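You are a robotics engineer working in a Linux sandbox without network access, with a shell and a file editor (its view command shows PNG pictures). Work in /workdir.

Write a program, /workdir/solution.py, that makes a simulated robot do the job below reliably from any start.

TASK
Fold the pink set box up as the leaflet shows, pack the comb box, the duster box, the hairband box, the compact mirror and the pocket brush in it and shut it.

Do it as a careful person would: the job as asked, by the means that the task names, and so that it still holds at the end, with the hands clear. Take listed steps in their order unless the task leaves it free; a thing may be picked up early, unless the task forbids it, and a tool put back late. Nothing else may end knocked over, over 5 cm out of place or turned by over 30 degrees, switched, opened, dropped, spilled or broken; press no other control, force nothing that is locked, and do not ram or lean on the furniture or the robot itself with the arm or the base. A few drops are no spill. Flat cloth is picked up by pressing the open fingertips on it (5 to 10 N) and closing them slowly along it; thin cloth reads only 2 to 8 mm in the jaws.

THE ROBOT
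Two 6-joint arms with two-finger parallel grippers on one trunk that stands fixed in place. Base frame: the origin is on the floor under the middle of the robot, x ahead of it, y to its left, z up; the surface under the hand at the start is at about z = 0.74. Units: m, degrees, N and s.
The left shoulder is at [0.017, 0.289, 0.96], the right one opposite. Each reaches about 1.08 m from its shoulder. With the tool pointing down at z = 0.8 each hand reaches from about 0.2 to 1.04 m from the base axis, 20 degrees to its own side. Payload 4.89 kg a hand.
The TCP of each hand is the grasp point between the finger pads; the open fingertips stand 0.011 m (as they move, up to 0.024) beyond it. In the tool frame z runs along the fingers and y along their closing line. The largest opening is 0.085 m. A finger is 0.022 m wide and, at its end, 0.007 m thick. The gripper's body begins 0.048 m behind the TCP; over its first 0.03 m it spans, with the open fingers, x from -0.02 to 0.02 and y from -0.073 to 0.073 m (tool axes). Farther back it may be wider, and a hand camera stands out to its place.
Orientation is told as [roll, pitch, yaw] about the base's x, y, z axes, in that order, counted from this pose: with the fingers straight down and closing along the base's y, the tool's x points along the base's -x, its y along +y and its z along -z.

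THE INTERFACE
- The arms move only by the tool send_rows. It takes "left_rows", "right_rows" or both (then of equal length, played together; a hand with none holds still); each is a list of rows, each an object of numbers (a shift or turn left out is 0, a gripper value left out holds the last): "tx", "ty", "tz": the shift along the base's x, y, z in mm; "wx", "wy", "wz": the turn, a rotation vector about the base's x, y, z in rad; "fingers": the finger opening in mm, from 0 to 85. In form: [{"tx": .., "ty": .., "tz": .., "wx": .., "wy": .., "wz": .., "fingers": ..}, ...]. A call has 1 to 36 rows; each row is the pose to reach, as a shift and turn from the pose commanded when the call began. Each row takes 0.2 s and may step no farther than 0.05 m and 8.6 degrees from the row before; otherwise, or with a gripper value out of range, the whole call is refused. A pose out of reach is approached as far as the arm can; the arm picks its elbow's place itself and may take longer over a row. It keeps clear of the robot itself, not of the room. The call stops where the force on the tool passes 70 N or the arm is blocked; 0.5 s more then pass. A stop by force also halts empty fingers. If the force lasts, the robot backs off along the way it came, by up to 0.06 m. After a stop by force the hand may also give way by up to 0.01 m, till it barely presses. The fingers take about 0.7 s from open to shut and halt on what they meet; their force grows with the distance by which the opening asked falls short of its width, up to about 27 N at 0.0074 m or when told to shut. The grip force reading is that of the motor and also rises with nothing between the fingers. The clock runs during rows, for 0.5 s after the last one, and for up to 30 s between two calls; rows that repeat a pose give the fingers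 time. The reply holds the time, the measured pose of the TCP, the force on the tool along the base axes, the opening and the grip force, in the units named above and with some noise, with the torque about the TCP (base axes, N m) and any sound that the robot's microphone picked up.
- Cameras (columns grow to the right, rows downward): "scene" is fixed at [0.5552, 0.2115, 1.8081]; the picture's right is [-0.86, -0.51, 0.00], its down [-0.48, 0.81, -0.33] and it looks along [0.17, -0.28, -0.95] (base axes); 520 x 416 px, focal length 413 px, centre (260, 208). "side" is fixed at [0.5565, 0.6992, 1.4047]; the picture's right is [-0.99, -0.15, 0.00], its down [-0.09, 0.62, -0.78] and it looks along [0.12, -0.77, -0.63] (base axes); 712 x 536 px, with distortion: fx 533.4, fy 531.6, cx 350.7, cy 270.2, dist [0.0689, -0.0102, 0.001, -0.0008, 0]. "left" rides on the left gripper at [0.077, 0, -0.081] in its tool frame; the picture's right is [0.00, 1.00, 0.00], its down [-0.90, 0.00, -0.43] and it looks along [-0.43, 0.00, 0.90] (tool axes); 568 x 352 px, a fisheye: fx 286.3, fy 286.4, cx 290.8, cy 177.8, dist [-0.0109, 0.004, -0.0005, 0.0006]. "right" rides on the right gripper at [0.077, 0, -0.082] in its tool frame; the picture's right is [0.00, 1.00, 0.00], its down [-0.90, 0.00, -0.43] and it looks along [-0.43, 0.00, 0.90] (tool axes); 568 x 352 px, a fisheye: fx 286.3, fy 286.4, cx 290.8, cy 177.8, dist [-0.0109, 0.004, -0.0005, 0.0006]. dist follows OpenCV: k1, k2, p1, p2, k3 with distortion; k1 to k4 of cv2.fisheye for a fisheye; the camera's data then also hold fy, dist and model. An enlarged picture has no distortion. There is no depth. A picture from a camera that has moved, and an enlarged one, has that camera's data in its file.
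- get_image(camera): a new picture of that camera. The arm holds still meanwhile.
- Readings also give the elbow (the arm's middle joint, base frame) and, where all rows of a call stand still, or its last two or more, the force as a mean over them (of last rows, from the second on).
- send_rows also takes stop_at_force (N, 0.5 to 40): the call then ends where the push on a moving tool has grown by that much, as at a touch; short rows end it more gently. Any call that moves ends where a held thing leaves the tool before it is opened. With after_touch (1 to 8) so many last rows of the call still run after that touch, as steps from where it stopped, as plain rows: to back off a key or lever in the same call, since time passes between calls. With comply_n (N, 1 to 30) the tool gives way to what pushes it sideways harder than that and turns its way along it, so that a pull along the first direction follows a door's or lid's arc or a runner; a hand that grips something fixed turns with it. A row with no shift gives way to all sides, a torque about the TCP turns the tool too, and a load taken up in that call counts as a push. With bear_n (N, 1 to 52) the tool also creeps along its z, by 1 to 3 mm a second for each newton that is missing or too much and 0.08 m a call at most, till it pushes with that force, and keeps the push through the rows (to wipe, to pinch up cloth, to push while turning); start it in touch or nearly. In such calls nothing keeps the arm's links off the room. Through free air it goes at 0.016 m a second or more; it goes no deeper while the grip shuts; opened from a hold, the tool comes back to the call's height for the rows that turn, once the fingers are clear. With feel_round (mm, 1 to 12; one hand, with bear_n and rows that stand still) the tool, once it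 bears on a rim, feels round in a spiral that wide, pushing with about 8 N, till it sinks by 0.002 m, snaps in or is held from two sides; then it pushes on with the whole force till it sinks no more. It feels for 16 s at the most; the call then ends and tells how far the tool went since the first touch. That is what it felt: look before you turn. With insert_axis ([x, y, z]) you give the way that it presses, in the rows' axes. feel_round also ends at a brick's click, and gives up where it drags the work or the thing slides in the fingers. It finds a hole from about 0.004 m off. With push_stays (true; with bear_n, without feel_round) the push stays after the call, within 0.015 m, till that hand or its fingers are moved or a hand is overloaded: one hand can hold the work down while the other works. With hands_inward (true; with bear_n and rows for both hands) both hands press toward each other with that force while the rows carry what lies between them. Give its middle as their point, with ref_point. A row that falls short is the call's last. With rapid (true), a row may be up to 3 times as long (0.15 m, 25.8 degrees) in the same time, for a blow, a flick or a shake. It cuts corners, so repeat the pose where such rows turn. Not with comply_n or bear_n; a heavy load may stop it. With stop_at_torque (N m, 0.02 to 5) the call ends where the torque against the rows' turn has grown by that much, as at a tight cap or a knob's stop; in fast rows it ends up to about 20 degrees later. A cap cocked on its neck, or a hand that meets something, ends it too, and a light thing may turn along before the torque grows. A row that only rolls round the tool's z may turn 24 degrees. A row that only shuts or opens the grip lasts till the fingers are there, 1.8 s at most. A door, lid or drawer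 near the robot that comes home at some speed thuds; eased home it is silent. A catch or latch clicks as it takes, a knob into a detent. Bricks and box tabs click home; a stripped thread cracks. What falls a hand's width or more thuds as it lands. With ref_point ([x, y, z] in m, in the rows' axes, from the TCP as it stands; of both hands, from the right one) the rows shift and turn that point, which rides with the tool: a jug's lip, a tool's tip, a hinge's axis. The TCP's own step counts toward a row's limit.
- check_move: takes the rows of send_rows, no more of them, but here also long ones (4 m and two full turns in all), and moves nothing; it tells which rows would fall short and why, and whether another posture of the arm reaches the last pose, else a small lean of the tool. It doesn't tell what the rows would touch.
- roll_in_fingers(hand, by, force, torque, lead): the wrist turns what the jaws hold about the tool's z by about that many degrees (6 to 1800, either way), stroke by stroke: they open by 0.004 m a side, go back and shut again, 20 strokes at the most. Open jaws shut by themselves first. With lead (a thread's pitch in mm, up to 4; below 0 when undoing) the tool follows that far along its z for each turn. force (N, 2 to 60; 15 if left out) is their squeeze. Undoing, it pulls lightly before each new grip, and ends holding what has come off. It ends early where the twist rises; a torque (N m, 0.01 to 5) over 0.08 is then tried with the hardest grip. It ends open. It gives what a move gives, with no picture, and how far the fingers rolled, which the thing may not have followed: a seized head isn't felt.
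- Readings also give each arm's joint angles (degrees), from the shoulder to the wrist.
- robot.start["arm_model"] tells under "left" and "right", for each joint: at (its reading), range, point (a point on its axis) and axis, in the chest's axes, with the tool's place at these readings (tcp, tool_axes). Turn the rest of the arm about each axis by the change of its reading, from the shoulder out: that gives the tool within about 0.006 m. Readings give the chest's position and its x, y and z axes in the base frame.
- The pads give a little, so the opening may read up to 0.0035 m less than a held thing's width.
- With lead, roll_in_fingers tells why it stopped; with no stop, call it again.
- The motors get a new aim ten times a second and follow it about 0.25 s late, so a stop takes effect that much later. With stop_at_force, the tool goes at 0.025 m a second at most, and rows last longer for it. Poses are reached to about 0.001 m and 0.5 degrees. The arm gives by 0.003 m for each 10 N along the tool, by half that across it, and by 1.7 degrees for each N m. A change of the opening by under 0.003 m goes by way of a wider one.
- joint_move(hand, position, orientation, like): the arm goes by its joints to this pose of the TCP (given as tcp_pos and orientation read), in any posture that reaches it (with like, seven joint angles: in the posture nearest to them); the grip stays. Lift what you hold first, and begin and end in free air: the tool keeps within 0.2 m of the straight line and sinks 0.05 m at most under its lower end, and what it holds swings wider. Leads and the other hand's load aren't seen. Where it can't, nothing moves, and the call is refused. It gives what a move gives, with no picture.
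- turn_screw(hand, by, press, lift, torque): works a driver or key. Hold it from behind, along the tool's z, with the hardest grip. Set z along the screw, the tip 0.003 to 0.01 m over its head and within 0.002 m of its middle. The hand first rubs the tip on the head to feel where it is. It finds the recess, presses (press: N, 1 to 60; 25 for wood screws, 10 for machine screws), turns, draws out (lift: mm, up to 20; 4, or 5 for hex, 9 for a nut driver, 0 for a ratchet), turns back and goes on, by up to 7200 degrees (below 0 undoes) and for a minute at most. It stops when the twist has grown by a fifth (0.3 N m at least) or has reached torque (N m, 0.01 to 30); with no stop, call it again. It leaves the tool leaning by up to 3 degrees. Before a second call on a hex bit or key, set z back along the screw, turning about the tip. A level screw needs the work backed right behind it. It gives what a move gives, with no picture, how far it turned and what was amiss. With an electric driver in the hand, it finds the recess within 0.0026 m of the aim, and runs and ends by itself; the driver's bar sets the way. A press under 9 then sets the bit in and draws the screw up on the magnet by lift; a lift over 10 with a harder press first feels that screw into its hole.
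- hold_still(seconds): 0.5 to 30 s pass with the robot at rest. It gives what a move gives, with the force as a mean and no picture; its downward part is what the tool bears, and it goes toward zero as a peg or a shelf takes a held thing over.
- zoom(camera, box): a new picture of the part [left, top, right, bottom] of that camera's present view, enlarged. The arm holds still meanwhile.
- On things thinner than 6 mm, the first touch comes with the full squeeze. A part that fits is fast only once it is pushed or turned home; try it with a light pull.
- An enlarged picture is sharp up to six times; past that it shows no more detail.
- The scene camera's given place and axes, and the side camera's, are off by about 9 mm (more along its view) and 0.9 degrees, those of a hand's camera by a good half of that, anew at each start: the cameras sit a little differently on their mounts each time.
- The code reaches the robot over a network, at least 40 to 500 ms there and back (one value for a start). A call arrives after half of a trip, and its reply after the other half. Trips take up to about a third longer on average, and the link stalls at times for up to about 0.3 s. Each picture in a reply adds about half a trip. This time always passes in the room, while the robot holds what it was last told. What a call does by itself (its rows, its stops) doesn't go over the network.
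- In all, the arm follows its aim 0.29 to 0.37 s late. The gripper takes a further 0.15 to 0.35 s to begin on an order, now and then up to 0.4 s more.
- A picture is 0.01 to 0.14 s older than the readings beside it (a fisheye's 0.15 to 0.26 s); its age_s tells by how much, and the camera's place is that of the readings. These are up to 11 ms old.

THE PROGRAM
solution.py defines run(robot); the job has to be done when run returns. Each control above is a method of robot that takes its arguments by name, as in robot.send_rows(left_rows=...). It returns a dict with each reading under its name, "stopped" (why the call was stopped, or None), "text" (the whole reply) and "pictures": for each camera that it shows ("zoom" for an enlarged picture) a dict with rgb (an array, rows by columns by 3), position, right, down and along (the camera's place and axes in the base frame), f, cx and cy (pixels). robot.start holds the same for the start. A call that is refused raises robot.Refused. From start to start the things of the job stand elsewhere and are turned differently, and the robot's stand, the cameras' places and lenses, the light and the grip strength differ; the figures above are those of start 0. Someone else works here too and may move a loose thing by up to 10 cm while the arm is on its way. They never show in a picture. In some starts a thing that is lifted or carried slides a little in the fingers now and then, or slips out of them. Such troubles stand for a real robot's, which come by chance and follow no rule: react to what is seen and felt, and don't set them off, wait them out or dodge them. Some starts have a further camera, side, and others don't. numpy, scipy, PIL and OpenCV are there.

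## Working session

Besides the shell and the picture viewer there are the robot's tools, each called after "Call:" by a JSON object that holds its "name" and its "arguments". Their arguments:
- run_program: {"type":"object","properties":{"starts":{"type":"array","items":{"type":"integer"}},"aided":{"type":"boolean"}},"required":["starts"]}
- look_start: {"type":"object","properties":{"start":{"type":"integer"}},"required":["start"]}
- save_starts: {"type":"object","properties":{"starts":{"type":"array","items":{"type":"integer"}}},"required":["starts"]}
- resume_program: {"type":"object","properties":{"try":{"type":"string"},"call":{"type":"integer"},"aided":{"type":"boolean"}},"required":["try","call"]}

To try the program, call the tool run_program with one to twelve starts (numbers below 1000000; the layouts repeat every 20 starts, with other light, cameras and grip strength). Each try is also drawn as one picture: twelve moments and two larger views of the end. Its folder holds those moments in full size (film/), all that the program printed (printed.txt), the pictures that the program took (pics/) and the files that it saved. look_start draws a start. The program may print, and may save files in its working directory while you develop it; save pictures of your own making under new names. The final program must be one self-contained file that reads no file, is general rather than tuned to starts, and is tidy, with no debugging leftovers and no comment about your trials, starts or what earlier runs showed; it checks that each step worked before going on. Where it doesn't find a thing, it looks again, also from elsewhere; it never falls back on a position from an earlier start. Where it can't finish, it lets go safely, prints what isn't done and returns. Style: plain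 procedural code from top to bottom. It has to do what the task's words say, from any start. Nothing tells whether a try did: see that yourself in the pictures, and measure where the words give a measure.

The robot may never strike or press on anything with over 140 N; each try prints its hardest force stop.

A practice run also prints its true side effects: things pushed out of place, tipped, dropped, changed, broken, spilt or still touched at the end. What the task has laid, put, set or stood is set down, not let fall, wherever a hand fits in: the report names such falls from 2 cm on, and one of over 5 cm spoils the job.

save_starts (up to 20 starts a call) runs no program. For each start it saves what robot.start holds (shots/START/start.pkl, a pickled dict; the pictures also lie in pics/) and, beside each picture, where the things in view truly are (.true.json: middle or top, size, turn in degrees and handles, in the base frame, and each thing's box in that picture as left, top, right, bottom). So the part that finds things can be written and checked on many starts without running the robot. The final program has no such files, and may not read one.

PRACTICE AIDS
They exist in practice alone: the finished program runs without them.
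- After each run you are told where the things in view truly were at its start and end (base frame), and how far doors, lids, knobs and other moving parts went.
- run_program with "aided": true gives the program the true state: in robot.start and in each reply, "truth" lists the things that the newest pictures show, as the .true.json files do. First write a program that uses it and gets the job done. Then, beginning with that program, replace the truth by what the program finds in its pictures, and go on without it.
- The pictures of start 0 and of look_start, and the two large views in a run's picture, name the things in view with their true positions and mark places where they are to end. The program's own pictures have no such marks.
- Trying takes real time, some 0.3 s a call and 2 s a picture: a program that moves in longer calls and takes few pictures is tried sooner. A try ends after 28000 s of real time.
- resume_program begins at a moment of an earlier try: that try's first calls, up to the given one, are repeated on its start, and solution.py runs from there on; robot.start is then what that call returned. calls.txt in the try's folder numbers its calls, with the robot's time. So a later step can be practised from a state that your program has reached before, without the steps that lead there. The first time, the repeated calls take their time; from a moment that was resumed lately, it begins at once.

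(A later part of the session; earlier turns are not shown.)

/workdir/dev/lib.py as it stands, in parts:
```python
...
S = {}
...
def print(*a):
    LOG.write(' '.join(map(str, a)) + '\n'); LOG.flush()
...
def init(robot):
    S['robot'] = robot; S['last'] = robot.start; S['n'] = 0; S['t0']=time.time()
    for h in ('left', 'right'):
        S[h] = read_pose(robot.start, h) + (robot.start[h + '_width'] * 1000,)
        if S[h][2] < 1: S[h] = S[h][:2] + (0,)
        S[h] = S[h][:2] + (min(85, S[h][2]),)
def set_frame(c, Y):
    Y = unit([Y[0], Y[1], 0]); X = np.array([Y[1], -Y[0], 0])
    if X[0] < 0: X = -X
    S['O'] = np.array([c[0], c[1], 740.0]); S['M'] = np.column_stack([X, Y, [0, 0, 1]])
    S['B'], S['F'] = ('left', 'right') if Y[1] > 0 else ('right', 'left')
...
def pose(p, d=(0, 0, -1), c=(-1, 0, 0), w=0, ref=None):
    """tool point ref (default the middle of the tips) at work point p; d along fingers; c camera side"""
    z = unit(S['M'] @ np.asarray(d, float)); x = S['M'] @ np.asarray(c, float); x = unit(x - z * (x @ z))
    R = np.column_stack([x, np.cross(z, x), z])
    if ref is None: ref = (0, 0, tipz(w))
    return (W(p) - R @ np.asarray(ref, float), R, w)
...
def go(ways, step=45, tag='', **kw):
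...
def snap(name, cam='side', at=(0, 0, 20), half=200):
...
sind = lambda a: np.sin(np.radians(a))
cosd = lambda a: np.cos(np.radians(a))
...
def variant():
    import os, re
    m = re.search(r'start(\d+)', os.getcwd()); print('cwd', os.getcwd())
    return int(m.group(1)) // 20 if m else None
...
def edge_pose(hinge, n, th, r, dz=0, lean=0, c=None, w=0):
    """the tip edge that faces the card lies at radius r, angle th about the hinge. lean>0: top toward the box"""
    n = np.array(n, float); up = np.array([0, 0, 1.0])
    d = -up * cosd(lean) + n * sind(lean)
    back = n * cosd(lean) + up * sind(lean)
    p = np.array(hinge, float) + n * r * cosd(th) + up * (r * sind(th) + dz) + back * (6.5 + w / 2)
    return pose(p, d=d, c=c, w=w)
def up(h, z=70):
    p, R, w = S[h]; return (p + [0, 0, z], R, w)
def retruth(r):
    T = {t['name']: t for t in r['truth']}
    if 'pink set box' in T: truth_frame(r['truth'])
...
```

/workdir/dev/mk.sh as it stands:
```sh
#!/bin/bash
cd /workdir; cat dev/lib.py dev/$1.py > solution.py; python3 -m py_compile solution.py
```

```bash
cd /workdir; for d in runs/008*; do echo $d; grep -v -e snap -e ' off ' $d/log.txt| sed -e 's/ w=0.[0-9]//' -e 's/Fr=.*//' -e 's/tilt=0//' | cut -c1-170; done
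```

```text
runs/008_start12
cwd /workdir/runs/008_start12
variant 0
[1] t=3.3 rt=6  l err=[-0.1 -0.  -0.8] 0.4deg r err=[-1.2  0.9 -0.9] 0.3deg w=0.1 Fl=[ 0.6  0.3 -0.5] 
[2] t=5.4 rt=11 hold r err=[-0.5  0.7  6.8] 0.2deg Fl=[ 0.1 -0.1 -0. ] 
[3] t=6.8 rt=16  l err=[-0.2  0.1  0.3] 0.2deg Fl=[ 0.3  0.4 -0.3] 
[4] t=8.1 rt=20 thick-175 0.5 l err=[-0.4 -0.1  0.3] 0.2deg Fl=[-0.4 -0.2  0.1] 
[5] t=9.4 rt=23 thick-175 -1 l err=[-0.7  0.2  0.8] 0.1deg Fl=[-0.1 -0.4  2. ] 
[6] t=10.8 rt=28 thick-175 -3 l err=[-0.7  0.2  2.7] 0.1deg Fl=[-1.  -0.6  7.2] 
[7] t=11.7 rt=31  l err=[-0.8  0.6  0.5] 0.2deg Fl=[ 1.1 -0.4  0.1] 
[8] t=12.8 rt=34  l err=[-0.7  0.2  0.8] 0.2deg Fl=[1.2 0.3 0.5] 
[9] t=14.2 rt=38 thick-135 0.5 l err=[-1.   0.5  1.1] 0.2deg Fl=[-0.3 -0.3  1.2] 
[10] t=15.5 rt=42 thick-135 -1 l err=[-1.   0.5  2.5] 0.2deg Fl=[ 0.2 -0.5  3.8] 
[11] t=16.8 rt=46 thick-135 -3 l err=[-1.   0.4  4.4] 0.0deg Fl=[-2.4  1.6  8.6] 
[12] t=17.8 rt=50  l err=[-0.5  0.2  0.3] 0.2deg Fl=[-0.2  0.  -0.2] 
[13] t=20.5 rt=58 push l err=[-2.  -0.2  0.8] 0.4deg Fl=[-7.7 -0.1  3.1] 
[14] t=23.0 rt=66 lift l err=[-1.9 -0.5 -0.7] 0.5deg Fl=[-6.5 -1.8  0.6] 
[15] t=25.6 rt=74 135 l err=[-0.3 -0.1 -0.6] 0.2deg Fl=[0.1 0.2 0.3] 
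[16] t=26.9 rt=78 top l err=[-0.5 -0.2 -0.5] 0.2deg Fl=[-0.1 -0.1 -0.4] 
    truth: box=[ 2. -0.  1.] yaw=166.0  right side=17.5 
    truth: box=[ 2. -0.  1.] yaw=166.0  right side=17.5 
[21] t=32.7 rt=98 top l err=[-0.5  0.5 -0.3] 0.0deg Fl=[-0.3 -0.1  0.1] 
    truth: box=[0. 0. 1.] yaw=166.0  right side=17.5 
    truth: box=[0. 0. 1.] yaw=166.0  right side=17.5 
[26] t=44.9 rt=132 top l err=[-0.3 -0.8 -0.2] 0.1deg Fl=[0.4 0.3 0.1] 
    truth: box=[0. 0. 1.] yaw=166.0  right side=17.5 
    truth: box=[0. 0. 1.] yaw=166.0  right side=17.5 
[31] t=69.1 rt=199  l err=[-0.4 -0.4  0.5] 0.2deg Fl=[-0.3  1.3 -0.2] 
[32] t=70.8 rt=205 push l err=[-7.3 -0.7 80.2] 0.1deg Fl=[-0.6  0.7 -0.5] 
[33] t=73.3 rt=212 lift l err=[-6.7 -0.  81.3] 0.2deg Fl=[ 0.4 -0.   0.1] 
    truth: box=[0. 0. 1.] yaw=166.0  right side=17.5 
[35] t=74.5 rt=217 push l err=[-12.2  -0.4 114.7] 0.4deg Fl=[-0.2 -0.9  0.2] 
[36] t=77.1 rt=225 lift l err=[-12.8   0.  114.5] 0.5deg Fl=[ 0.2 -0.1  0.1] 
    truth: box=[0. 0. 1.] yaw=166.0  right side=17.5 
[38] t=78.3 rt=230 push l err=[-18.7  -1.  148.1] 0.6deg Fl=[ 0.4  0.9 -0.4] 
[39] t=80.8 rt=237 lift l err=[-18.5  -0.5 148.9] 0.6deg Fl=[-0.1  0.  -0. ] 
    truth: box=[0. 0. 1.] yaw=166.0  right side=17.5 
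runs/008_start32
cwd /workdir/runs/008_start32
variant 1
[1] t=3.3 rt=6  l err=[ 0.3 -1.1 -1.5] 0.3deg r err=[-1.7  0.5  1.6] 0.1deg w=0.0 Fl=[1.  0.5 0.7] 
[2] t=5.4 rt=10 hold r err=[-0.4  0.8  6.5] 0.1deg Fl=[-0.3 -0.   0.1] 
[3] t=8.5 rt=20 push l err=[-3.9 -0.6  1. ] 0.3deg Fl=[-7.5 -1.3  7.2] 
[4] t=10.9 rt=28 lift l err=[ 0.1 -0.4  0. ] 0.1deg Fl=[-0.  -0.  -0.1] 
    truth: box=[ 1. -0.  1.] yaw=167.0  
[6] t=14.3 rt=42 push l err=[-2.6  0.1  0.8] 0.6deg Fl=[-8.7 -0.3  3.4] 
[7] t=16.8 rt=50 lift l err=[-1.   0.4 -0.1] 0.1deg Fl=[-0.   0.2  0.2] 
    truth: box=[ 1. -0.  1.] yaw=167.0  
[9] t=20.1 rt=62 push l err=[-2.5  0.7  0.9] 0.5deg Fl=[-10.3  -0.    4.5] 
[10] t=22.7 rt=70 lift l err=[0.3 0.  0.8] 0.3deg Fl=[-0.3 -0.4 -0.1] 
    truth: box=[ 1. -0.  1.] yaw=166.0  
runs/008_start52
cwd /workdir/runs/008_start52
variant 2
[1] t=3.4 rt=6  l err=[-0.5 -0.6  1.6] 0.2deg r err=[ 0.7 -0.8 -0.6] 0.2deg w=0.0 Fl=[ 0.8  0.1 -0.4] 
[2] t=5.7 rt=11 hold r err=[-0.4  0.4  6.5] 0.1deg Fl=[ 0.1 -0.5  0. ] 
[3] t=9.0 rt=22 push l err=[-3.1 -0.4  0.4] 0.4deg Fl=[-9.9 -1.1  5. ] 
[4] t=11.7 rt=31 lift l err=[-2.5 -0.3 -0.8] 0.3deg Fl=[-6.  -1.1  0.2] 
[5] t=14.4 rt=39 135 l err=[-1.2  0.8 -0. ] 0.2deg Fl=[-1.  -0.3  0.4] 
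[6] t=16.0 rt=44 top l err=[ 1.  -0.4  0.6] 0.2deg Fl=[0.  0.  0.2] 
    truth: box=[ 3. -1.  1.] yaw=166.0  right side=13.5 
    truth: box=[ 3. -1.  1.] yaw=166.0  right side=13.5 
[11] t=22.6 rt=69 top l err=[ 0.4  2.  -1.8] 0.2deg Fl=[-0.1  0.8  0.7] 
    truth: box=[0. 0. 1.] yaw=166.0  right side=13.5 
    truth: box=[-1.  0.  1.] yaw=166.0  right side=13.5 
[16] t=35.3 rt=104 top l err=[1.9 1.  0. ] 0.2deg Fl=[-0.1  0.3  0.3] 
    truth: box=[0. 0. 1.] yaw=166.0  right side=13.5 
    truth: box=[0. 0. 1.] yaw=166.0  right side=13.5 
[21] t=60.4 rt=172  l err=[ 0.3 -0.5 -0.2] 0.2deg Fl=[-0.9 -0.4 -0.5] 
[22] t=64.1 rt=183 push l err=[ 0.1 -0.3  2.1] 0.0deg Fl=[ 1.1 -0.1  2.9] 
[23] t=66.8 rt=192 lift l err=[ 0.3 -0.3  1. ] 0.1deg Fl=[-0.   0.1  0.2] 
    truth: box=[0. 0. 1.] yaw=166.0  right side=13.5 
[25] t=70.2 rt=203 push l err=[ 0.2 -0.8  2.3] 0.1deg Fl=[ 1.5 -0.3  2.9] 
[26] t=72.9 rt=212 lift l err=[-0.4  0.3  0.4] 0.1deg Fl=[-0.2  0.2  0.2] 
    truth: box=[0. 0. 1.] yaw=166.0  right side=13.5 
[28] t=76.3 rt=223 push l err=[ 1.1 -0.2  1.9] 0.2deg Fl=[2.5 0.5 4.6] 
[29] t=79.0 rt=231 lift l err=[-0.8  0.4  0.3] 0.1deg Fl=[0.1 0.1 0.3] 
    truth: box=[0. 0. 1.] yaw=166.0  right side=13.5 
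runs/008_start72
cwd /workdir/runs/008_start72
variant 3
[1] t=3.4 rt=6  l err=[ 0.   0.4 -0.5] 0.1deg r err=[-0.4  1.  -0.5] 0.0deg w=0.2 Fl=[0.7 0.2 0.1] 
[2] t=5.7 rt=11 hold r err=[-0.2  0.4  6.3] 0.1deg Fl=[0.  0.2 0. ] 
[3] t=8.9 rt=21 push l err=[-2.2 -0.4  0.4] 0.3deg Fl=[-6.9 -0.8  1.4] 
[4] t=11.6 rt=29 lift l err=[-1.3 -0.8  0.8] 0.2deg Fl=[-0.1 -0.1  0.3] 
    truth: box=[ 2. -0.  1.] yaw=166.0  
[6] t=15.0 rt=43 push l err=[-3.3  0.1  0.4] 0.5deg Fl=[-11.9   0.5   5.8] 
[7] t=17.6 rt=51 lift l err=[-2.7 -0.4 -0.5] 0.5deg Fl=[-8.  -2.1  1.3] 
[8] t=20.7 rt=61 135 l err=[0.1 0.2 0.5] 0.2deg Fl=[-0.5 -0.1 -0.2] 
[9] t=22.1 rt=65 top l err=[-0.7 -0.9  0.1] 0.1deg Fl=[-0.4 -0.2  1.8] 
    truth: box=[2. 0. 1.] yaw=166.0  right side=10.6 
    truth: box=[2. 0. 1.] yaw=166.0  right side=10.6 
[14] t=28.5 rt=85 top l err=[-0.6 -0.7 -1.4] 0.2deg Fl=[ 0.  -0.7  0.6] 
    truth: box=[-0. -1.  1.] yaw=166.0  right side=10.6 
    truth: box=[-0. -1.  1.] yaw=166.0  right side=10.6 
[19] t=40.8 rt=119 top l err=[-0.5  0.2  0.3] 0.2deg Fl=[-0.4 -0.2 -0.5] 
    truth: box=[0. 0. 1.] yaw=166.0  right side=10.6 
    truth: box=[0. 0. 1.] yaw=166.0  right side=10.6 
[24] t=65.7 rt=184  l err=[-0.3  0.2 -1.4] 0.2deg Fl=[ 0.1 -0.3  0.4] 
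[25] t=69.3 rt=195 push l err=[0.3 0.3 2.1] 0.3deg Fl=[2.3 0.3 3.9] 
[26] t=72.0 rt=203 lift l err=[-0.4  0.2 -0. ] 0.3deg Fl=[ 0.1 -0.1  0.2] 
    truth: box=[0. 0. 1.] yaw=166.0  right side=10.6 
[28] t=75.4 rt=214 push l err=[0.1 0.6 2.2] 0.3deg Fl=[1.4 0.2 2.5] 
[29] t=78.0 rt=223 lift l err=[0.6 0.6 0.6] 0.2deg Fl=[-0.2  0.1 -0. ] 
    truth: box=[0. 0. 1.] yaw=166.0  right side=10.6 
[31] t=81.5 rt=233 push l err=[0.9 0.8 2.2] 0.4deg Fl=[1.8 0.4 2.4] 
[32] t=84.1 rt=241 lift l err=[-0.5  0.3  1.1] 0.2deg Fl=[ 0.1 -0.1  0. ] 
    truth: box=[0. 0. 1.] yaw=166.0  right side=10.6 
```

```bash
cd /workdir; cat >> dev/lib.py <<'E'
PIV = {'right side': (106.1, 0), 'left side': (-106.1, 0), 'front wall': (0, -84.6), 'back wall': (0, 84.6)}
PIV2 = {'lid': ((0, 136.7), 1), 'lid flap': ((0, 298.6), 2), 'left lid wing': ((-102.5, 218.1), 2), 'right lid wing': ((102.5, 218.1), 2), 'wall top': ((0, -136.8), 1), 'inner wall': ((0, -141.3), 1)}
def truth_frame(truth):
    T = {t['name'][13:]: t for t in truth if t['name'].startswith('pink set box')}
    if '' not in T: return
    A = [(0, 0)]; Bp = [T['']['centre'][:2]]
    for n, t in T.items():
        if n in PIV: A.append(PIV[n]); Bp.append(t['pivot'][:2])
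        elif n in PIV2 and t['pivot'][2] < 0.7425: A.append(PIV2[n][0]); Bp.append(t['pivot'][:2])
    A = np.array(A, float); Bp = np.array(Bp) * 1000; a0 = np.radians(T['']['yaw'])
    a = A - A.mean(0); b = Bp - Bp.mean(0); wgt = 60.0 ** 2
    yaw = np.arctan2((a[:, 0] * b[:, 1] - a[:, 1] * b[:, 0]).sum() + wgt * np.sin(a0), (a * b).sum() + wgt * np.cos(a0))
    Rm = np.array([[np.cos(yaw), -np.sin(yaw)], [np.sin(yaw), np.cos(yaw)]])
    set_frame(Bp.mean(0) - Rm @ A.mean(0), Rm[:, 1])
def pad_pose(hinge, n, th, r, dz=0, lean=-2.5, c=None, w=85):
    """open jaws; the outer finger's pad edge lies at radius r, angle th about the hinge"""
    n = np.array(n, float); up = np.array([0, 0, 1.0])
    d = -up * cosd(lean) + n * sind(lean)
    back = n * cosd(lean) + up * sind(lean)
    p = np.array(hinge, float) + n * r * cosd(th) + up * (r * sind(th) + dz) - back * (w / 2)
    return pose(p, d=d, c=c, w=w)
def press(h, x, y, d, c, z=-5, high=70):
    go({h: [pose((x, y, high), d=d, c=c), pose((x, y, 8), d=d, c=c), pose((x, y, 1), d=d, c=c)] + [pose((x, y, z), d=d, c=c)] * 3}, tag='hold')
E
cat > dev/e6.py <<'E'
def run(robot):
    init(robot); truth_frame(robot.start['truth'])
    F, B = S['F'], S['B']
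    v = variant(); print('variant', v)
    opened, k, dz, ths = [(0, 3, -3, [15, 30]), (0, 5.5, -3, [15, 30]), (0, 4, -1.2, [15, 30]), (0, 4, -3, [7, 14, 22, 30]),
                          (1, 3, -3, [15, 30]), (1, 5.5, -3, [15, 30])][v]
    def catch(name, h, hinge, n, L, c, cam):
        if opened: E = lambda th, r, dz=0: pad_pose(hinge, n, th, r, dz, -2.5, c)
        else: E = lambda th, r, dz=0: edge_pose(hinge, n, th, r, dz, 0, c)
        go({h: [E(0, L + 7, 70), E(0, L + 7, 10)] + [E(0, L + 7, 0)] * 3 + [E(0, L + 4, -1), E(0, L + 1, dz)] + [E(0, L - k, dz)] * 3}, tag=name + ' push')
        go({h: [E(t, L - k, -1) for t in ths + [ths[-1]] * 6]}, tag=name + ' lift')
        go({h: [E(20, L + 15), E(0, L + 15, 70)]})
        r = snap('res', cam); retruth(r)
    dB, cB = (0, -0.2, -1), (0, 1, 0); dF, cF = (0, 0.2, -1), (0, -1, 0)
    go({F: [pose((0, -120, 70), d=dF, c=cF)], B: [pose((0, 120, 70), d=dB, c=cB)]})
    zz = -1 - v * 0.5
    go({h: [pose((0, y, 8), d=d, c=c), pose((0, y, 1), d=d, c=c)] + [pose((0, y, zz), d=d, c=c)] * 3 for h, y, d, c in ((F, -120, dF, cF), (B, 120, dB, cB))}, tag='press')
    go({h: [pose((-35, y, zz), d=d, c=c)] * 3 for h, y, d, c in ((F, -120, dF, cF), (B, 120, dB, cB))}, step=10, tag='drag')
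    go({F: [up(F)], B: [up(B)]})
    retruth(snap('dragged', 'scene', half=None))
    press(B, 0, 65, dB, cB)
    catch('near', F, (-106, -40, 0), (-1, 0, 0), 52.3, cF, B)
    catch('far', F, (106, -40, 0), (1, 0, 0), 52.3, cF, B)
    catch('inner', F, (20, -139, 0), (0, -1, 0), 54, (-1, 0, 0), B)
    go({B: [up(B), pose((-100, 260, 100), c=cB)]})
    press(F, 0, 160, dF, cF)
    catch('nwing', B, (-102.5, 245, 0), (-1, 0, 0), 45.5, cB, F)
    catch('fwing', B, (102.5, 245, 0), (1, 0, 0), 45.5, cB, F)
    catch('flap', B, (20, 298.6, 0), (0, 1, 0), 45, (-1, 0, 0), F)
    go({F: [up(F, 150)], B: [up(B, 150)]})
E
dev/mk.sh e6
```

```text
(no output)
```

Call:
{"name": "run_program", "arguments": {"starts": [14,34,54,74,94,114], "aided": true}}

```text
start 14: the program ran to its end; ended at 75 s after 33 calls; force stops 0; side effects: none; picture: runs/009_start14/film.png
truly, at the start (base frame, m): pink set box middle [0.641, -0.034, 0.741], turned 171.0 degrees; comb box middle [0.564, -0.443, 0.748], turned 78.0 degrees; pink set box inside top [0.641, -0.035, 0.742], turned 171.0 degrees; duster box middle [0.946, -0.357, 0.753], turned 47.0 degrees; hairband box middle [0.911, -0.478, 0.751], turned -51.0 degrees; compact mirror middle [0.588, 0.223, 0.748], turned 15.0 degrees; pocket brush middle [0.728, 0.32, 0.752], turned 104.0 degrees; pink set box right front ear middle [0.528, 0.097, 0.741], turned to -0.0 degrees (shut 90.0, open 0.0); pink set box wall top middle [0.663, 0.104, 0.741], turned to -0.0 degrees (shut 90.0, open 0.0); pink set box inner wall middle [0.667, 0.131, 0.741], turned to -0.0 degrees (shut 90.0, open 0.0); pink set box front wall middle [0.658, 0.076, 0.741], turned to -0.0 degrees (shut 90.0, open 0.0); pink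 set box right side middle [0.511, -0.013, 0.741], turned to 0.0 degrees (shut 90.0, open 0.0); pink set box left front ear middle [0.789, 0.056, 0.741], turned to -0.0 degrees (shut 90.0, open 0.0); pink set box right back ear middle [0.494, -0.122, 0.741], turned to 0.0 degrees (shut 90.0, open 0.0); pink set box back wall middle [0.624, -0.143, 0.741], turned to -0.0 degrees (shut 90.0, open 0.0); pink set box left side middle [0.772, -0.054, 0.741], turned to 0.0 degrees (shut 90.0, open 0.0)
truly, at the end (base frame, m): pink set box middle [0.642, -0.034, 0.741], turned 171.0 degrees; comb box middle [0.564, -0.443, 0.748], turned 78.0 degrees; pink set box inside top [0.642, -0.035, 0.742], turned 171.0 degrees; duster box middle [0.946, -0.357, 0.753], turned 47.0 degrees; hairband box middle [0.911, -0.478, 0.751], turned -51.0 degrees; compact mirror middle [0.588, 0.223, 0.748], turned 15.0 degrees; pocket brush middle [0.728, 0.32, 0.752], turned 104.0 degrees; pink set box back wall middle [0.625, -0.143, 0.741], turned to -0.1 degrees (shut 90.0, open 0.0); pink set box lid middle [0.609, -0.249, 0.741], turned to 0.1 degrees (shut 90.0, open 0.0); pink set box right back ear middle [0.495, -0.123, 0.746], turned to 0.1 degrees (shut 90.0, open 0.0); pink set box right lid wing middle [0.486, -0.234, 0.742], turned to 3.4 degrees (shut 90.0, open 0.0); pink set box left lid wing middle [0.73, -0.272, 0.741], turned to 0.2 degrees (shut 90.0, open 0.0); pink set box left back ear middle [0.755, -0.163, 0.741], turned to 0.3 degrees (shut 90.0, open 0.0); pink set box lid flap middle [0.593, -0.351, 0.745], turned to 9.6 degrees (shut 90.0, open 0.0); pink set box right side middle [0.512, -0.014, 0.746], turned to 11.0 degrees (shut 90.0, open 0.0); pink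 set box left side middle [0.773, -0.054, 0.741], turned to 0.1 degrees (shut 90.0, open 0.0)
truly, parts that move: pink set box right front ear turns from 90 (shut) to 0 (open) degrees: -0 at the start, -0 to -0 on the way, -0 at the end; pink set box wall top turns from 90 (shut) to 0 (open) degrees: -0 at the start, -0 to 10.7 on the way, -0 at the end; pink set box inner wall turns from 90 (shut) to 0 (open) degrees: -0 at the start, -0 to 10.4 on the way, 0.2 at the end; pink set box front wall turns from 90 (shut) to 0 (open) degrees: -0 at the start, -0.1 to 4 on the way, -0 at the end; pink set box right side turns from 90 (shut) to 0 (open) degrees: 0 at the start, 0 to 31.5 on the way, 11 at the end; pink set box left front ear turns from 90 (shut) to 0 (open) degrees: -0 at the start, -0 to -0 on the way, -0 at the end; pink set box right back ear turns from 90 (shut) to 0 (open) degrees: 0 at the start, 0 to 0.1 on the way, 0.1 at the end; pink set box back wall turns from 90 (shut) to 0 (open) degrees: -0 at the start, -0.1 to 0.2 on the way, -0.1 at the end

start 34: the program ran to its end; ended at 72 s after 33 calls; force stops 0; side effects: none; picture: runs/009_start34/film.png
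truly, at the start (base frame, m): pink set box middle [0.641, -0.034, 0.741], turned 171.0 degrees; comb box middle [0.564, -0.443, 0.748], turned 78.0 degrees; pink set box inside top [0.641, -0.035, 0.742], turned 171.0 degrees; duster box middle [0.946, -0.357, 0.753], turned 47.0 degrees; hairband box middle [0.911, -0.478, 0.751], turned -51.0 degrees; compact mirror middle [0.588, 0.223, 0.748], turned 15.0 degrees; pocket brush middle [0.728, 0.32, 0.752], turned 104.0 degrees; pink set box inner wall middle [0.667, 0.131, 0.741], turned to -0.0 degrees (shut 90.0, open 0.0); pink set box wall top middle [0.663, 0.104, 0.741], turned to -0.0 degrees (shut 90.0, open 0.0); pink set box right lid wing middle [0.485, -0.233, 0.741], turned to 0.0 degrees (shut 90.0, open 0.0); pink set box lid middle [0.607, -0.249, 0.741], turned to 0.0 degrees (shut 90.0, open 0.0); pink set box lid flap middle [0.591, -0.35, 0.741], turned to 0.0 degrees (shut 90.0, open 0.0); pink set box front wall middle [0.658, 0.076, 0.741], turned to -0.0 degrees (shut 90.0, open 0.0); pink set box right front ear middle [0.528, 0.097, 0.741], turned to -0.0 degrees (shut 90.0, open 0.0); pink set box left front ear middle [0.789, 0.056, 0.741], turned to -0.0 degrees (shut 90.0, open 0.0); pink set box back wall middle [0.624, -0.143, 0.741], turned to -0.0 degrees (shut 90.0, open 0.0)
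truly, at the end (base frame, m): pink set box middle [0.643, -0.034, 0.741], turned 171.0 degrees; comb box middle [0.564, -0.443, 0.748], turned 78.0 degrees; pink set box inside top [0.643, -0.035, 0.742], turned 171.0 degrees; duster box middle [0.946, -0.357, 0.753], turned 47.0 degrees; hairband box middle [0.911, -0.478, 0.751], turned -51.0 degrees; compact mirror middle [0.588, 0.223, 0.748], turned 15.0 degrees; pocket brush middle [0.728, 0.32, 0.752], turned 104.0 degrees; pink set box back wall middle [0.626, -0.144, 0.741], turned to -0.1 degrees (shut 90.0, open 0.0); pink set box lid middle [0.609, -0.249, 0.741], turned to 0.1 degrees (shut 90.0, open 0.0); pink set box right back ear middle [0.496, -0.122, 0.746], turned to 0.2 degrees (shut 90.0, open 0.0); pink set box right lid wing middle [0.487, -0.234, 0.744], turned to 9.4 degrees (shut 90.0, open 0.0); pink set box left back ear middle [0.756, -0.164, 0.741], turned to 0.2 degrees (shut 90.0, open 0.0); pink set box left lid wing middle [0.73, -0.272, 0.741], turned to 0.3 degrees (shut 90.0, open 0.0); pink set box lid flap middle [0.593, -0.351, 0.744], turned to 8.3 degrees (shut 90.0, open 0.0); pink set box right side middle [0.513, -0.014, 0.746], turned to 10.1 degrees (shut 90.0, open 0.0); pink set box left side middle [0.773, -0.055, 0.741], turned to 0.1 degrees (shut 90.0, open 0.0)
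truly, parts that move: pink set box inner wall turns from 90 (shut) to 0 (open) degrees: -0 at the start, -0 to 14.5 on the way, 0.2 at the end; pink set box wall top turns from 90 (shut) to 0 (open) degrees: -0 at the start, -0 to 14.2 on the way, 0.1 at the end; pink set box right lid wing turns from 90 (shut) to 0 (open) degrees: 0 at the start, -0.1 to 28.3 on the way, 9.4 at the end; pink set box lid turns from 90 (shut) to 0 (open) degrees: 0 at the start, -0.2 to 0.2 on the way, 0.1 at the end; pink set box lid flap turns from 90 (shut) to 0 (open) degrees: 0 at the start, 0 to 26.6 on the way, 8.3 at the end; pink set box front wall turns from 90 (shut) to 0 (open) degrees: -0 at the start, -0.1 to 0.4 on the way, -0 at the end; pink set box right front ear turns from 90 (shut) to 0 (open) degrees: -0 at the start, -0 to -0 on the way, 0 at the end; pink set box left front ear turns from 90 (shut) to 0 (open) degrees: -0 at the start, -0 to -0 on the way, -0 at the end

start 54: the program ran to its end; ended at 69 s after 33 calls; force stops 0; side effects: none; picture: runs/009_start54/film.png
truly, at the start (base frame, m): pink set box middle [0.641, -0.034, 0.741], turned 171.0 degrees; comb box middle [0.564, -0.443, 0.748], turned 78.0 degrees; pink set box inside top [0.641, -0.035, 0.742], turned 171.0 degrees; duster box middle [0.946, -0.357, 0.753], turned 47.0 degrees; hairband box middle [0.911, -0.478, 0.751], turned -51.0 degrees; compact mirror middle [0.588, 0.223, 0.748], turned 15.0 degrees; pocket brush middle [0.728, 0.32, 0.752], turned 104.0 degrees; pink set box lid flap middle [0.591, -0.35, 0.741], turned to 0.0 degrees (shut 90.0, open 0.0); pink set box lid middle [0.607, -0.249, 0.741], turned to 0.0 degrees (shut 90.0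, open 0.0); pink set box right front ear middle [0.528, 0.097, 0.741], turned to -0.0 degrees (shut 90.0, open 0.0); pink set box right lid wing middle [0.485, -0.233, 0.741], turned to 0.0 degrees (shut 90.0, open 0.0); pink set box wall top middle [0.663, 0.104, 0.741], turned to -0.0 degrees (shut 90.0, open 0.0); pink set box front wall middle [0.658, 0.076, 0.741], turned to -0.0 degrees (shut 90.0, open 0.0); pink set box inner wall middle [0.667, 0.131, 0.741], turned to -0.0 degrees (shut 90.0, open 0.0); pink set box right side middle [0.511, -0.013, 0.741], turned to 0.0 degrees (shut 90.0, open 0.0); pink set box left lid wing middle [0.728, -0.271, 0.741], turned to 0.0 degrees (shut 90.0, open 0.0)
truly, at the end (base frame, m): pink set box middle [0.642, -0.034, 0.741], turned 171.0 degrees; comb box middle [0.564, -0.443, 0.748], turned 78.0 degrees; pink set box inside top [0.642, -0.035, 0.742], turned 171.0 degrees; duster box middle [0.946, -0.357, 0.753], turned 47.0 degrees; hairband box middle [0.911, -0.478, 0.751], turned -51.0 degrees; compact mirror middle [0.588, 0.223, 0.748], turned 15.0 degrees; pocket brush middle [0.728, 0.32, 0.752], turned 104.0 degrees; pink set box back wall middle [0.625, -0.143, 0.741], turned to -0.1 degrees (shut 90.0, open 0.0); pink set box lid middle [0.609, -0.249, 0.741], turned to 0.1 degrees (shut 90.0, open 0.0); pink set box right back ear middle [0.495, -0.122, 0.746], turned to 0.1 degrees (shut 90.0, open 0.0); pink set box right lid wing middle [0.486, -0.234, 0.742], turned to 2.4 degrees (shut 90.0, open 0.0); pink set box left lid wing middle [0.73, -0.272, 0.741], turned to 0.2 degrees (shut 90.0, open 0.0); pink set box left back ear middle [0.755, -0.163, 0.741], turned to 0.7 degrees (shut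 90.0, open 0.0); pink set box lid flap middle [0.593, -0.351, 0.745], turned to 9.7 degrees (shut 90.0, open 0.0); pink set box right side middle [0.512, -0.014, 0.746], turned to 10.5 degrees (shut 90.0, open 0.0); pink set box left side middle [0.772, -0.054, 0.741], turned to 0.1 degrees (shut 90.0, open 0.0)
truly, parts that move: pink set box lid flap turns from 90 (shut) to 0 (open) degrees: 0 at the start, 0 to 29.2 on the way, 9.7 at the end; pink set box lid turns from 90 (shut) to 0 (open) degrees: 0 at the start, -0.2 to 0.3 on the way, 0.1 at the end; pink set box right front ear turns from 90 (shut) to 0 (open) degrees: -0 at the start, -0 to -0 on the way, -0 at the end; pink set box right lid wing turns from 90 (shut) to 0 (open) degrees: 0 at the start, 0 to 2.4 on the way, 2.4 at the end; pink set box wall top turns from 90 (shut) to 0 (open) degrees: -0 at the start, -0 to 12.1 on the way, 0 at the end; pink set box front wall turns from 90 (shut) to 0 (open) degrees: -0 at the start, -0.1 to 2.2 on the way, -0 at the end; pink set box inner wall turns from 90 (shut) to 0 (open) degrees: -0 at the start, -0 to 12 on the way, 0.2 at the end; pink set box right side turns from 90 (shut) to 0 (open) degrees: 0 at the start, 0 to 30.4 on the way, 10.5 at the end

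start 74: the program ran to its end; ended at 81 s after 33 calls; force stops 0; side effects: none; picture: runs/009_start74/film.png
truly, at the start (base frame, m): pink set box middle [0.641, -0.034, 0.741], turned 171.0 degrees; comb box middle [0.564, -0.443, 0.748], turned 78.0 degrees; pink set box inside top [0.641, -0.035, 0.742], turned 171.0 degrees; duster box middle [0.946, -0.357, 0.753], turned 47.0 degrees; hairband box middle [0.911, -0.478, 0.751], turned -51.0 degrees; compact mirror middle [0.588, 0.223, 0.748], turned 15.0 degrees; pocket brush middle [0.728, 0.32, 0.752], turned 104.0 degrees; pink set box right lid wing middle [0.485, -0.233, 0.741], turned to 0.0 degrees (shut 90.0, open 0.0); pink set box lid middle [0.607, -0.249, 0.741], turned to 0.0 degrees (shut 90.0, open 0.0); pink set box lid flap middle [0.591, -0.35, 0.741], turned to 0.0 degrees (shut 90.0, open 0.0); pink set box right front ear middle [0.528, 0.097, 0.741], turned to -0.0 degrees (shut 90.0, open 0.0); pink set box inner wall middle [0.667, 0.131, 0.741], turned to -0.0 degrees (shut 90.0, open 0.0); pink set box wall top middle [0.663, 0.104, 0.741], turned to -0.0 degrees (shut 90.0, open 0.0); pink set box right back ear middle [0.494, -0.122, 0.741], turned to 0.0 degrees (shut 90.0, open 0.0); pink set box front wall middle [0.658, 0.076, 0.741], turned to -0.0 degrees (shut 90.0, open 0.0); pink set box back wall middle [0.624, -0.143, 0.741], turned to -0.0 degrees (shut 90.0, open 0.0)
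truly, at the end (base frame, m): pink set box middle [0.642, -0.034, 0.741], turned 171.0 degrees; comb box middle [0.564, -0.443, 0.748], turned 78.0 degrees; pink set box inside top [0.642, -0.035, 0.742], turned 171.0 degrees; duster box middle [0.946, -0.357, 0.753], turned 47.0 degrees; hairband box middle [0.911, -0.478, 0.751], turned -51.0 degrees; compact mirror middle [0.588, 0.223, 0.748], turned 15.0 degrees; pocket brush middle [0.728, 0.32, 0.752], turned 104.0 degrees; pink set box back wall middle [0.625, -0.143, 0.741], turned to -0.1 degrees (shut 90.0, open 0.0); pink set box lid middle [0.608, -0.249, 0.741], turned to 0.1 degrees (shut 90.0, open 0.0); pink set box right back ear middle [0.495, -0.122, 0.746], turned to 0.1 degrees (shut 90.0, open 0.0); pink set box right lid wing middle [0.486, -0.234, 0.744], turned to 8.4 degrees (shut 90.0, open 0.0); pink set box left back ear middle [0.755, -0.163, 0.741], turned to 0.2 degrees (shut 90.0, open 0.0); pink set box left lid wing middle [0.729, -0.272, 0.741], turned to 0.2 degrees (shut 90.0, open 0.0); pink set box lid flap middle [0.592, -0.351, 0.744], turned to 8.7 degrees (shut 90.0, open 0.0); pink set box right side middle [0.512, -0.014, 0.746], turned to 10.8 degrees (shut 90.0, open 0.0); pink set box left side middle [0.772, -0.055, 0.741], turned to 0.1 degrees (shut 90.0, open 0.0)
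truly, parts that move: pink set box right lid wing turns from 90 (shut) to 0 (open) degrees: 0 at the start, 0 to 26.2 on the way, 8.4 at the end; pink set box lid turns from 90 (shut) to 0 (open) degrees: 0 at the start, -0.2 to 0.4 on the way, 0.1 at the end; pink set box lid flap turns from 90 (shut) to 0 (open) degrees: 0 at the start, 0 to 26.7 on the way, 8.7 at the end; pink set box right front ear turns from 90 (shut) to 0 (open) degrees: -0 at the start, -0 to -0 on the way, -0 at the end; pink set box inner wall turns from 90 (shut) to 0 (open) degrees: -0 at the start, -0 to 12 on the way, 0.1 at the end; pink set box wall top turns from 90 (shut) to 0 (open) degrees: -0 at the start, -0.1 to 12.1 on the way, -0.1 at the end; pink set box right back ear turns from 90 (shut) to 0 (open) degrees: 0 at the start, 0 to 0.1 on the way, 0.1 at the end; pink set box front wall turns from 90 (shut) to 0 (open) degrees: -0 at the start, -0.1 to 2.6 on the way, 0 at the end

start 94: the program ran to its end; ended at 72 s after 33 calls; force stops 0; side effects: none; picture: runs/009_start94/film.png
truly, at the start (base frame, m): pink set box middle [0.641, -0.034, 0.741], turned 171.0 degrees; comb box middle [0.564, -0.443, 0.748], turned 78.0 degrees; pink set box inside top [0.641, -0.035, 0.742], turned 171.0 degrees; duster box middle [0.946, -0.357, 0.753], turned 47.0 degrees; hairband box middle [0.911, -0.478, 0.751], turned -51.0 degrees; compact mirror middle [0.588, 0.223, 0.748], turned 15.0 degrees; pocket brush middle [0.728, 0.32, 0.752], turned 104.0 degrees; pink set box right front ear middle [0.528, 0.097, 0.741], turned to -0.0 degrees (shut 90.0, open 0.0); pink set box lid flap middle [0.591, -0.35, 0.741], turned to 0.0 degrees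 (shut 90.0, open 0.0); pink set box right lid wing middle [0.485, -0.233, 0.741], turned to 0.0 degrees (shut 90.0, open 0.0); pink set box inner wall middle [0.667, 0.131, 0.741], turned to -0.0 degrees (shut 90.0, open 0.0); pink set box lid middle [0.607, -0.249, 0.741], turned to 0.0 degrees (shut 90.0, open 0.0); pink set box wall top middle [0.663, 0.104, 0.741], turned to -0.0 degrees (shut 90.0, open 0.0); pink set box front wall middle [0.658, 0.076, 0.741], turned to -0.0 degrees (shut 90.0, open 0.0); pink set box right side middle [0.511, -0.013, 0.741], turned to 0.0 degrees (shut 90.0, open 0.0); pink set box left lid wing middle [0.728, -0.271, 0.741], turned to 0.0 degrees (shut 90.0, open 0.0)
truly, at the end (base frame, m): pink set box middle [0.642, -0.035, 0.741], turned 171.0 degrees; comb box middle [0.564, -0.443, 0.748], turned 78.0 degrees; pink set box inside top [0.642, -0.036, 0.742], turned 171.0 degrees; duster box middle [0.946, -0.357, 0.753], turned 47.0 degrees; hairband box middle [0.911, -0.478, 0.751], turned -51.0 degrees; compact mirror middle [0.588, 0.223, 0.748], turned 15.0 degrees; pocket brush middle [0.728, 0.32, 0.752], turned 104.0 degrees; pink set box back wall middle [0.625, -0.144, 0.741], turned to -0.1 degrees (shut 90.0, open 0.0); pink set box lid middle [0.608, -0.25, 0.741], turned to 0.1 degrees (shut 90.0, open 0.0); pink set box right back ear middle [0.495, -0.123, 0.746], turned to 0.1 degrees (shut 90.0, open 0.0); pink set box right lid wing middle [0.487, -0.235, 0.745], turned to 10.6 degrees (shut 90.0, open 0.0); pink set box left back ear middle [0.755, -0.164, 0.741], turned to 0.1 degrees (shut 90.0, open 0.0); pink set box left lid wing middle [0.73, -0.273, 0.741], turned to 0.2 degrees (shut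 90.0, open 0.0); pink set box lid flap middle [0.593, -0.351, 0.744], turned to 9.0 degrees (shut 90.0, open 0.0); pink set box right side middle [0.512, -0.014, 0.746], turned to 10.3 degrees (shut 90.0, open 0.0); pink set box left side middle [0.773, -0.055, 0.741], turned to 0.1 degrees (shut 90.0, open 0.0)
truly, parts that move: pink set box right front ear turns from 90 (shut) to 0 (open) degrees: -0 at the start, -0 to -0 on the way, 0 at the end; pink set box lid flap turns from 90 (shut) to 0 (open) degrees: 0 at the start, 0 to 27.9 on the way, 9 at the end; pink set box right lid wing turns from 90 (shut) to 0 (open) degrees: 0 at the start, 0 to 30.1 on the way, 10.6 at the end; pink set box inner wall turns from 90 (shut) to 0 (open) degrees: -0 at the start, -0 to 14.3 on the way, 0.1 at the end; pink set box lid turns from 90 (shut) to 0 (open) degrees: 0 at the start, -0.1 to 0.4 on the way, 0.1 at the end; pink set box wall top turns from 90 (shut) to 0 (open) degrees: -0 at the start, -0 to 14.4 on the way, -0 at the end; pink set box front wall turns from 90 (shut) to 0 (open) degrees: -0 at the start, -0.1 to 1.6 on the way, 0 at the end; pink set box right side turns from 90 (shut) to 0 (open) degrees: 0 at the start, 0 to 29.9 on the way, 10.3 at the end

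start 114: the program ran to its end; ended at 75 s after 33 calls; force stops 0; side effects: none; picture: runs/009_start114/film.png
truly, at the start (base frame, m): pink set box middle [0.641, -0.034, 0.741], turned 171.0 degrees; comb box middle [0.564, -0.443, 0.748], turned 78.0 degrees; pink set box inside top [0.641, -0.035, 0.742], turned 171.0 degrees; duster box middle [0.946, -0.357, 0.753], turned 47.0 degrees; hairband box middle [0.911, -0.478, 0.751], turned -51.0 degrees; compact mirror middle [0.588, 0.223, 0.748], turned 15.0 degrees; pocket brush middle [0.728, 0.32, 0.752], turned 104.0 degrees; pink set box right front ear middle [0.528, 0.097, 0.741], turned to -0.0 degrees (shut 90.0, open 0.0); pink set box left lid wing middle [0.728, -0.271, 0.741], turned to 0.0 degrees (shut 90.0, open 0.0); pink set box lid flap middle [0.591, -0.35, 0.741], turned to 0.0 degrees (shut 90.0, open 0.0); pink set box inner wall middle [0.667, 0.131, 0.741], turned to -0.0 degrees (shut 90.0, open 0.0); pink set box lid middle [0.607, -0.249, 0.741], turned to 0.0 degrees (shut 90.0, open 0.0); pink set box wall top middle [0.663, 0.104, 0.741], turned to -0.0 degrees (shut 90.0, open 0.0); pink set box front wall middle [0.658, 0.076, 0.741], turned to -0.0 degrees (shut 90.0, open 0.0); pink set box right side middle [0.511, -0.013, 0.741], turned to 0.0 degrees (shut 90.0, open 0.0); pink set box left back ear middle [0.754, -0.163, 0.741], turned to 0.0 degrees (shut 90.0, open 0.0)
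truly, at the end (base frame, m): pink set box middle [0.642, -0.033, 0.741], turned 171.0 degrees; comb box middle [0.564, -0.443, 0.748], turned 78.0 degrees; pink set box inside top [0.642, -0.034, 0.742], turned 171.0 degrees; duster box middle [0.946, -0.357, 0.753], turned 47.0 degrees; hairband box middle [0.911, -0.478, 0.751], turned -51.0 degrees; compact mirror middle [0.588, 0.223, 0.748], turned 15.0 degrees; pocket brush middle [0.728, 0.32, 0.752], turned 104.0 degrees; pink set box back wall middle [0.625, -0.143, 0.741], turned to -0.1 degrees (shut 90.0, open 0.0); pink set box lid middle [0.609, -0.248, 0.741], turned to 0.1 degrees (shut 90.0, open 0.0); pink set box right back ear middle [0.496, -0.122, 0.745], turned to 0.1 degrees (shut 90.0, open 0.0); pink set box right lid wing middle [0.487, -0.234, 0.745], turned to 10.1 degrees (shut 90.0, open 0.0); pink set box left back ear middle [0.756, -0.162, 0.741], turned to 0.3 degrees (shut 90.0, open 0.0); pink set box left lid wing middle [0.73, -0.271, 0.741], turned to 0.2 degrees (shut 90.0, open 0.0); pink set box lid flap middle [0.594, -0.35, 0.745], turned to 9.4 degrees (shut 90.0, open 0.0); pink set box right side middle [0.512, -0.013, 0.745], turned to 9.4 degrees (shut 90.0, open 0.0); pink set box left side middle [0.773, -0.053, 0.741], turned to 0.1 degrees (shut 90.0, open 0.0)
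truly, parts that move: pink set box right front ear turns from 90 (shut) to 0 (open) degrees: -0 at the start, -0 to -0 on the way, 0 at the end; pink set box left lid wing turns from 90 (shut) to 0 (open) degrees: 0 at the start, -0.1 to 0.3 on the way, 0.2 at the end; pink set box lid flap turns from 90 (shut) to 0 (open) degrees: 0 at the start, 0 to 28.3 on the way, 9.4 at the end; pink set box inner wall turns from 90 (shut) to 0 (open) degrees: -0 at the start, -0 to 14.8 on the way, 0 at the end; pink set box lid turns from 90 (shut) to 0 (open) degrees: 0 at the start, -0.2 to 0.3 on the way, 0.1 at the end; pink set box wall top turns from 90 (shut) to 0 (open) degrees: -0 at the start, -0.1 to 14.9 on the way, -0.1 at the end; pink set box front wall turns from 90 (shut) to 0 (open) degrees: -0 at the start, -0.1 to 0.1 on the way, 0.1 at the end; pink set box right side turns from 90 (shut) to 0 (open) degrees: 0 at the start, 0 to 28.9 on the way, 9.4 at the end
```

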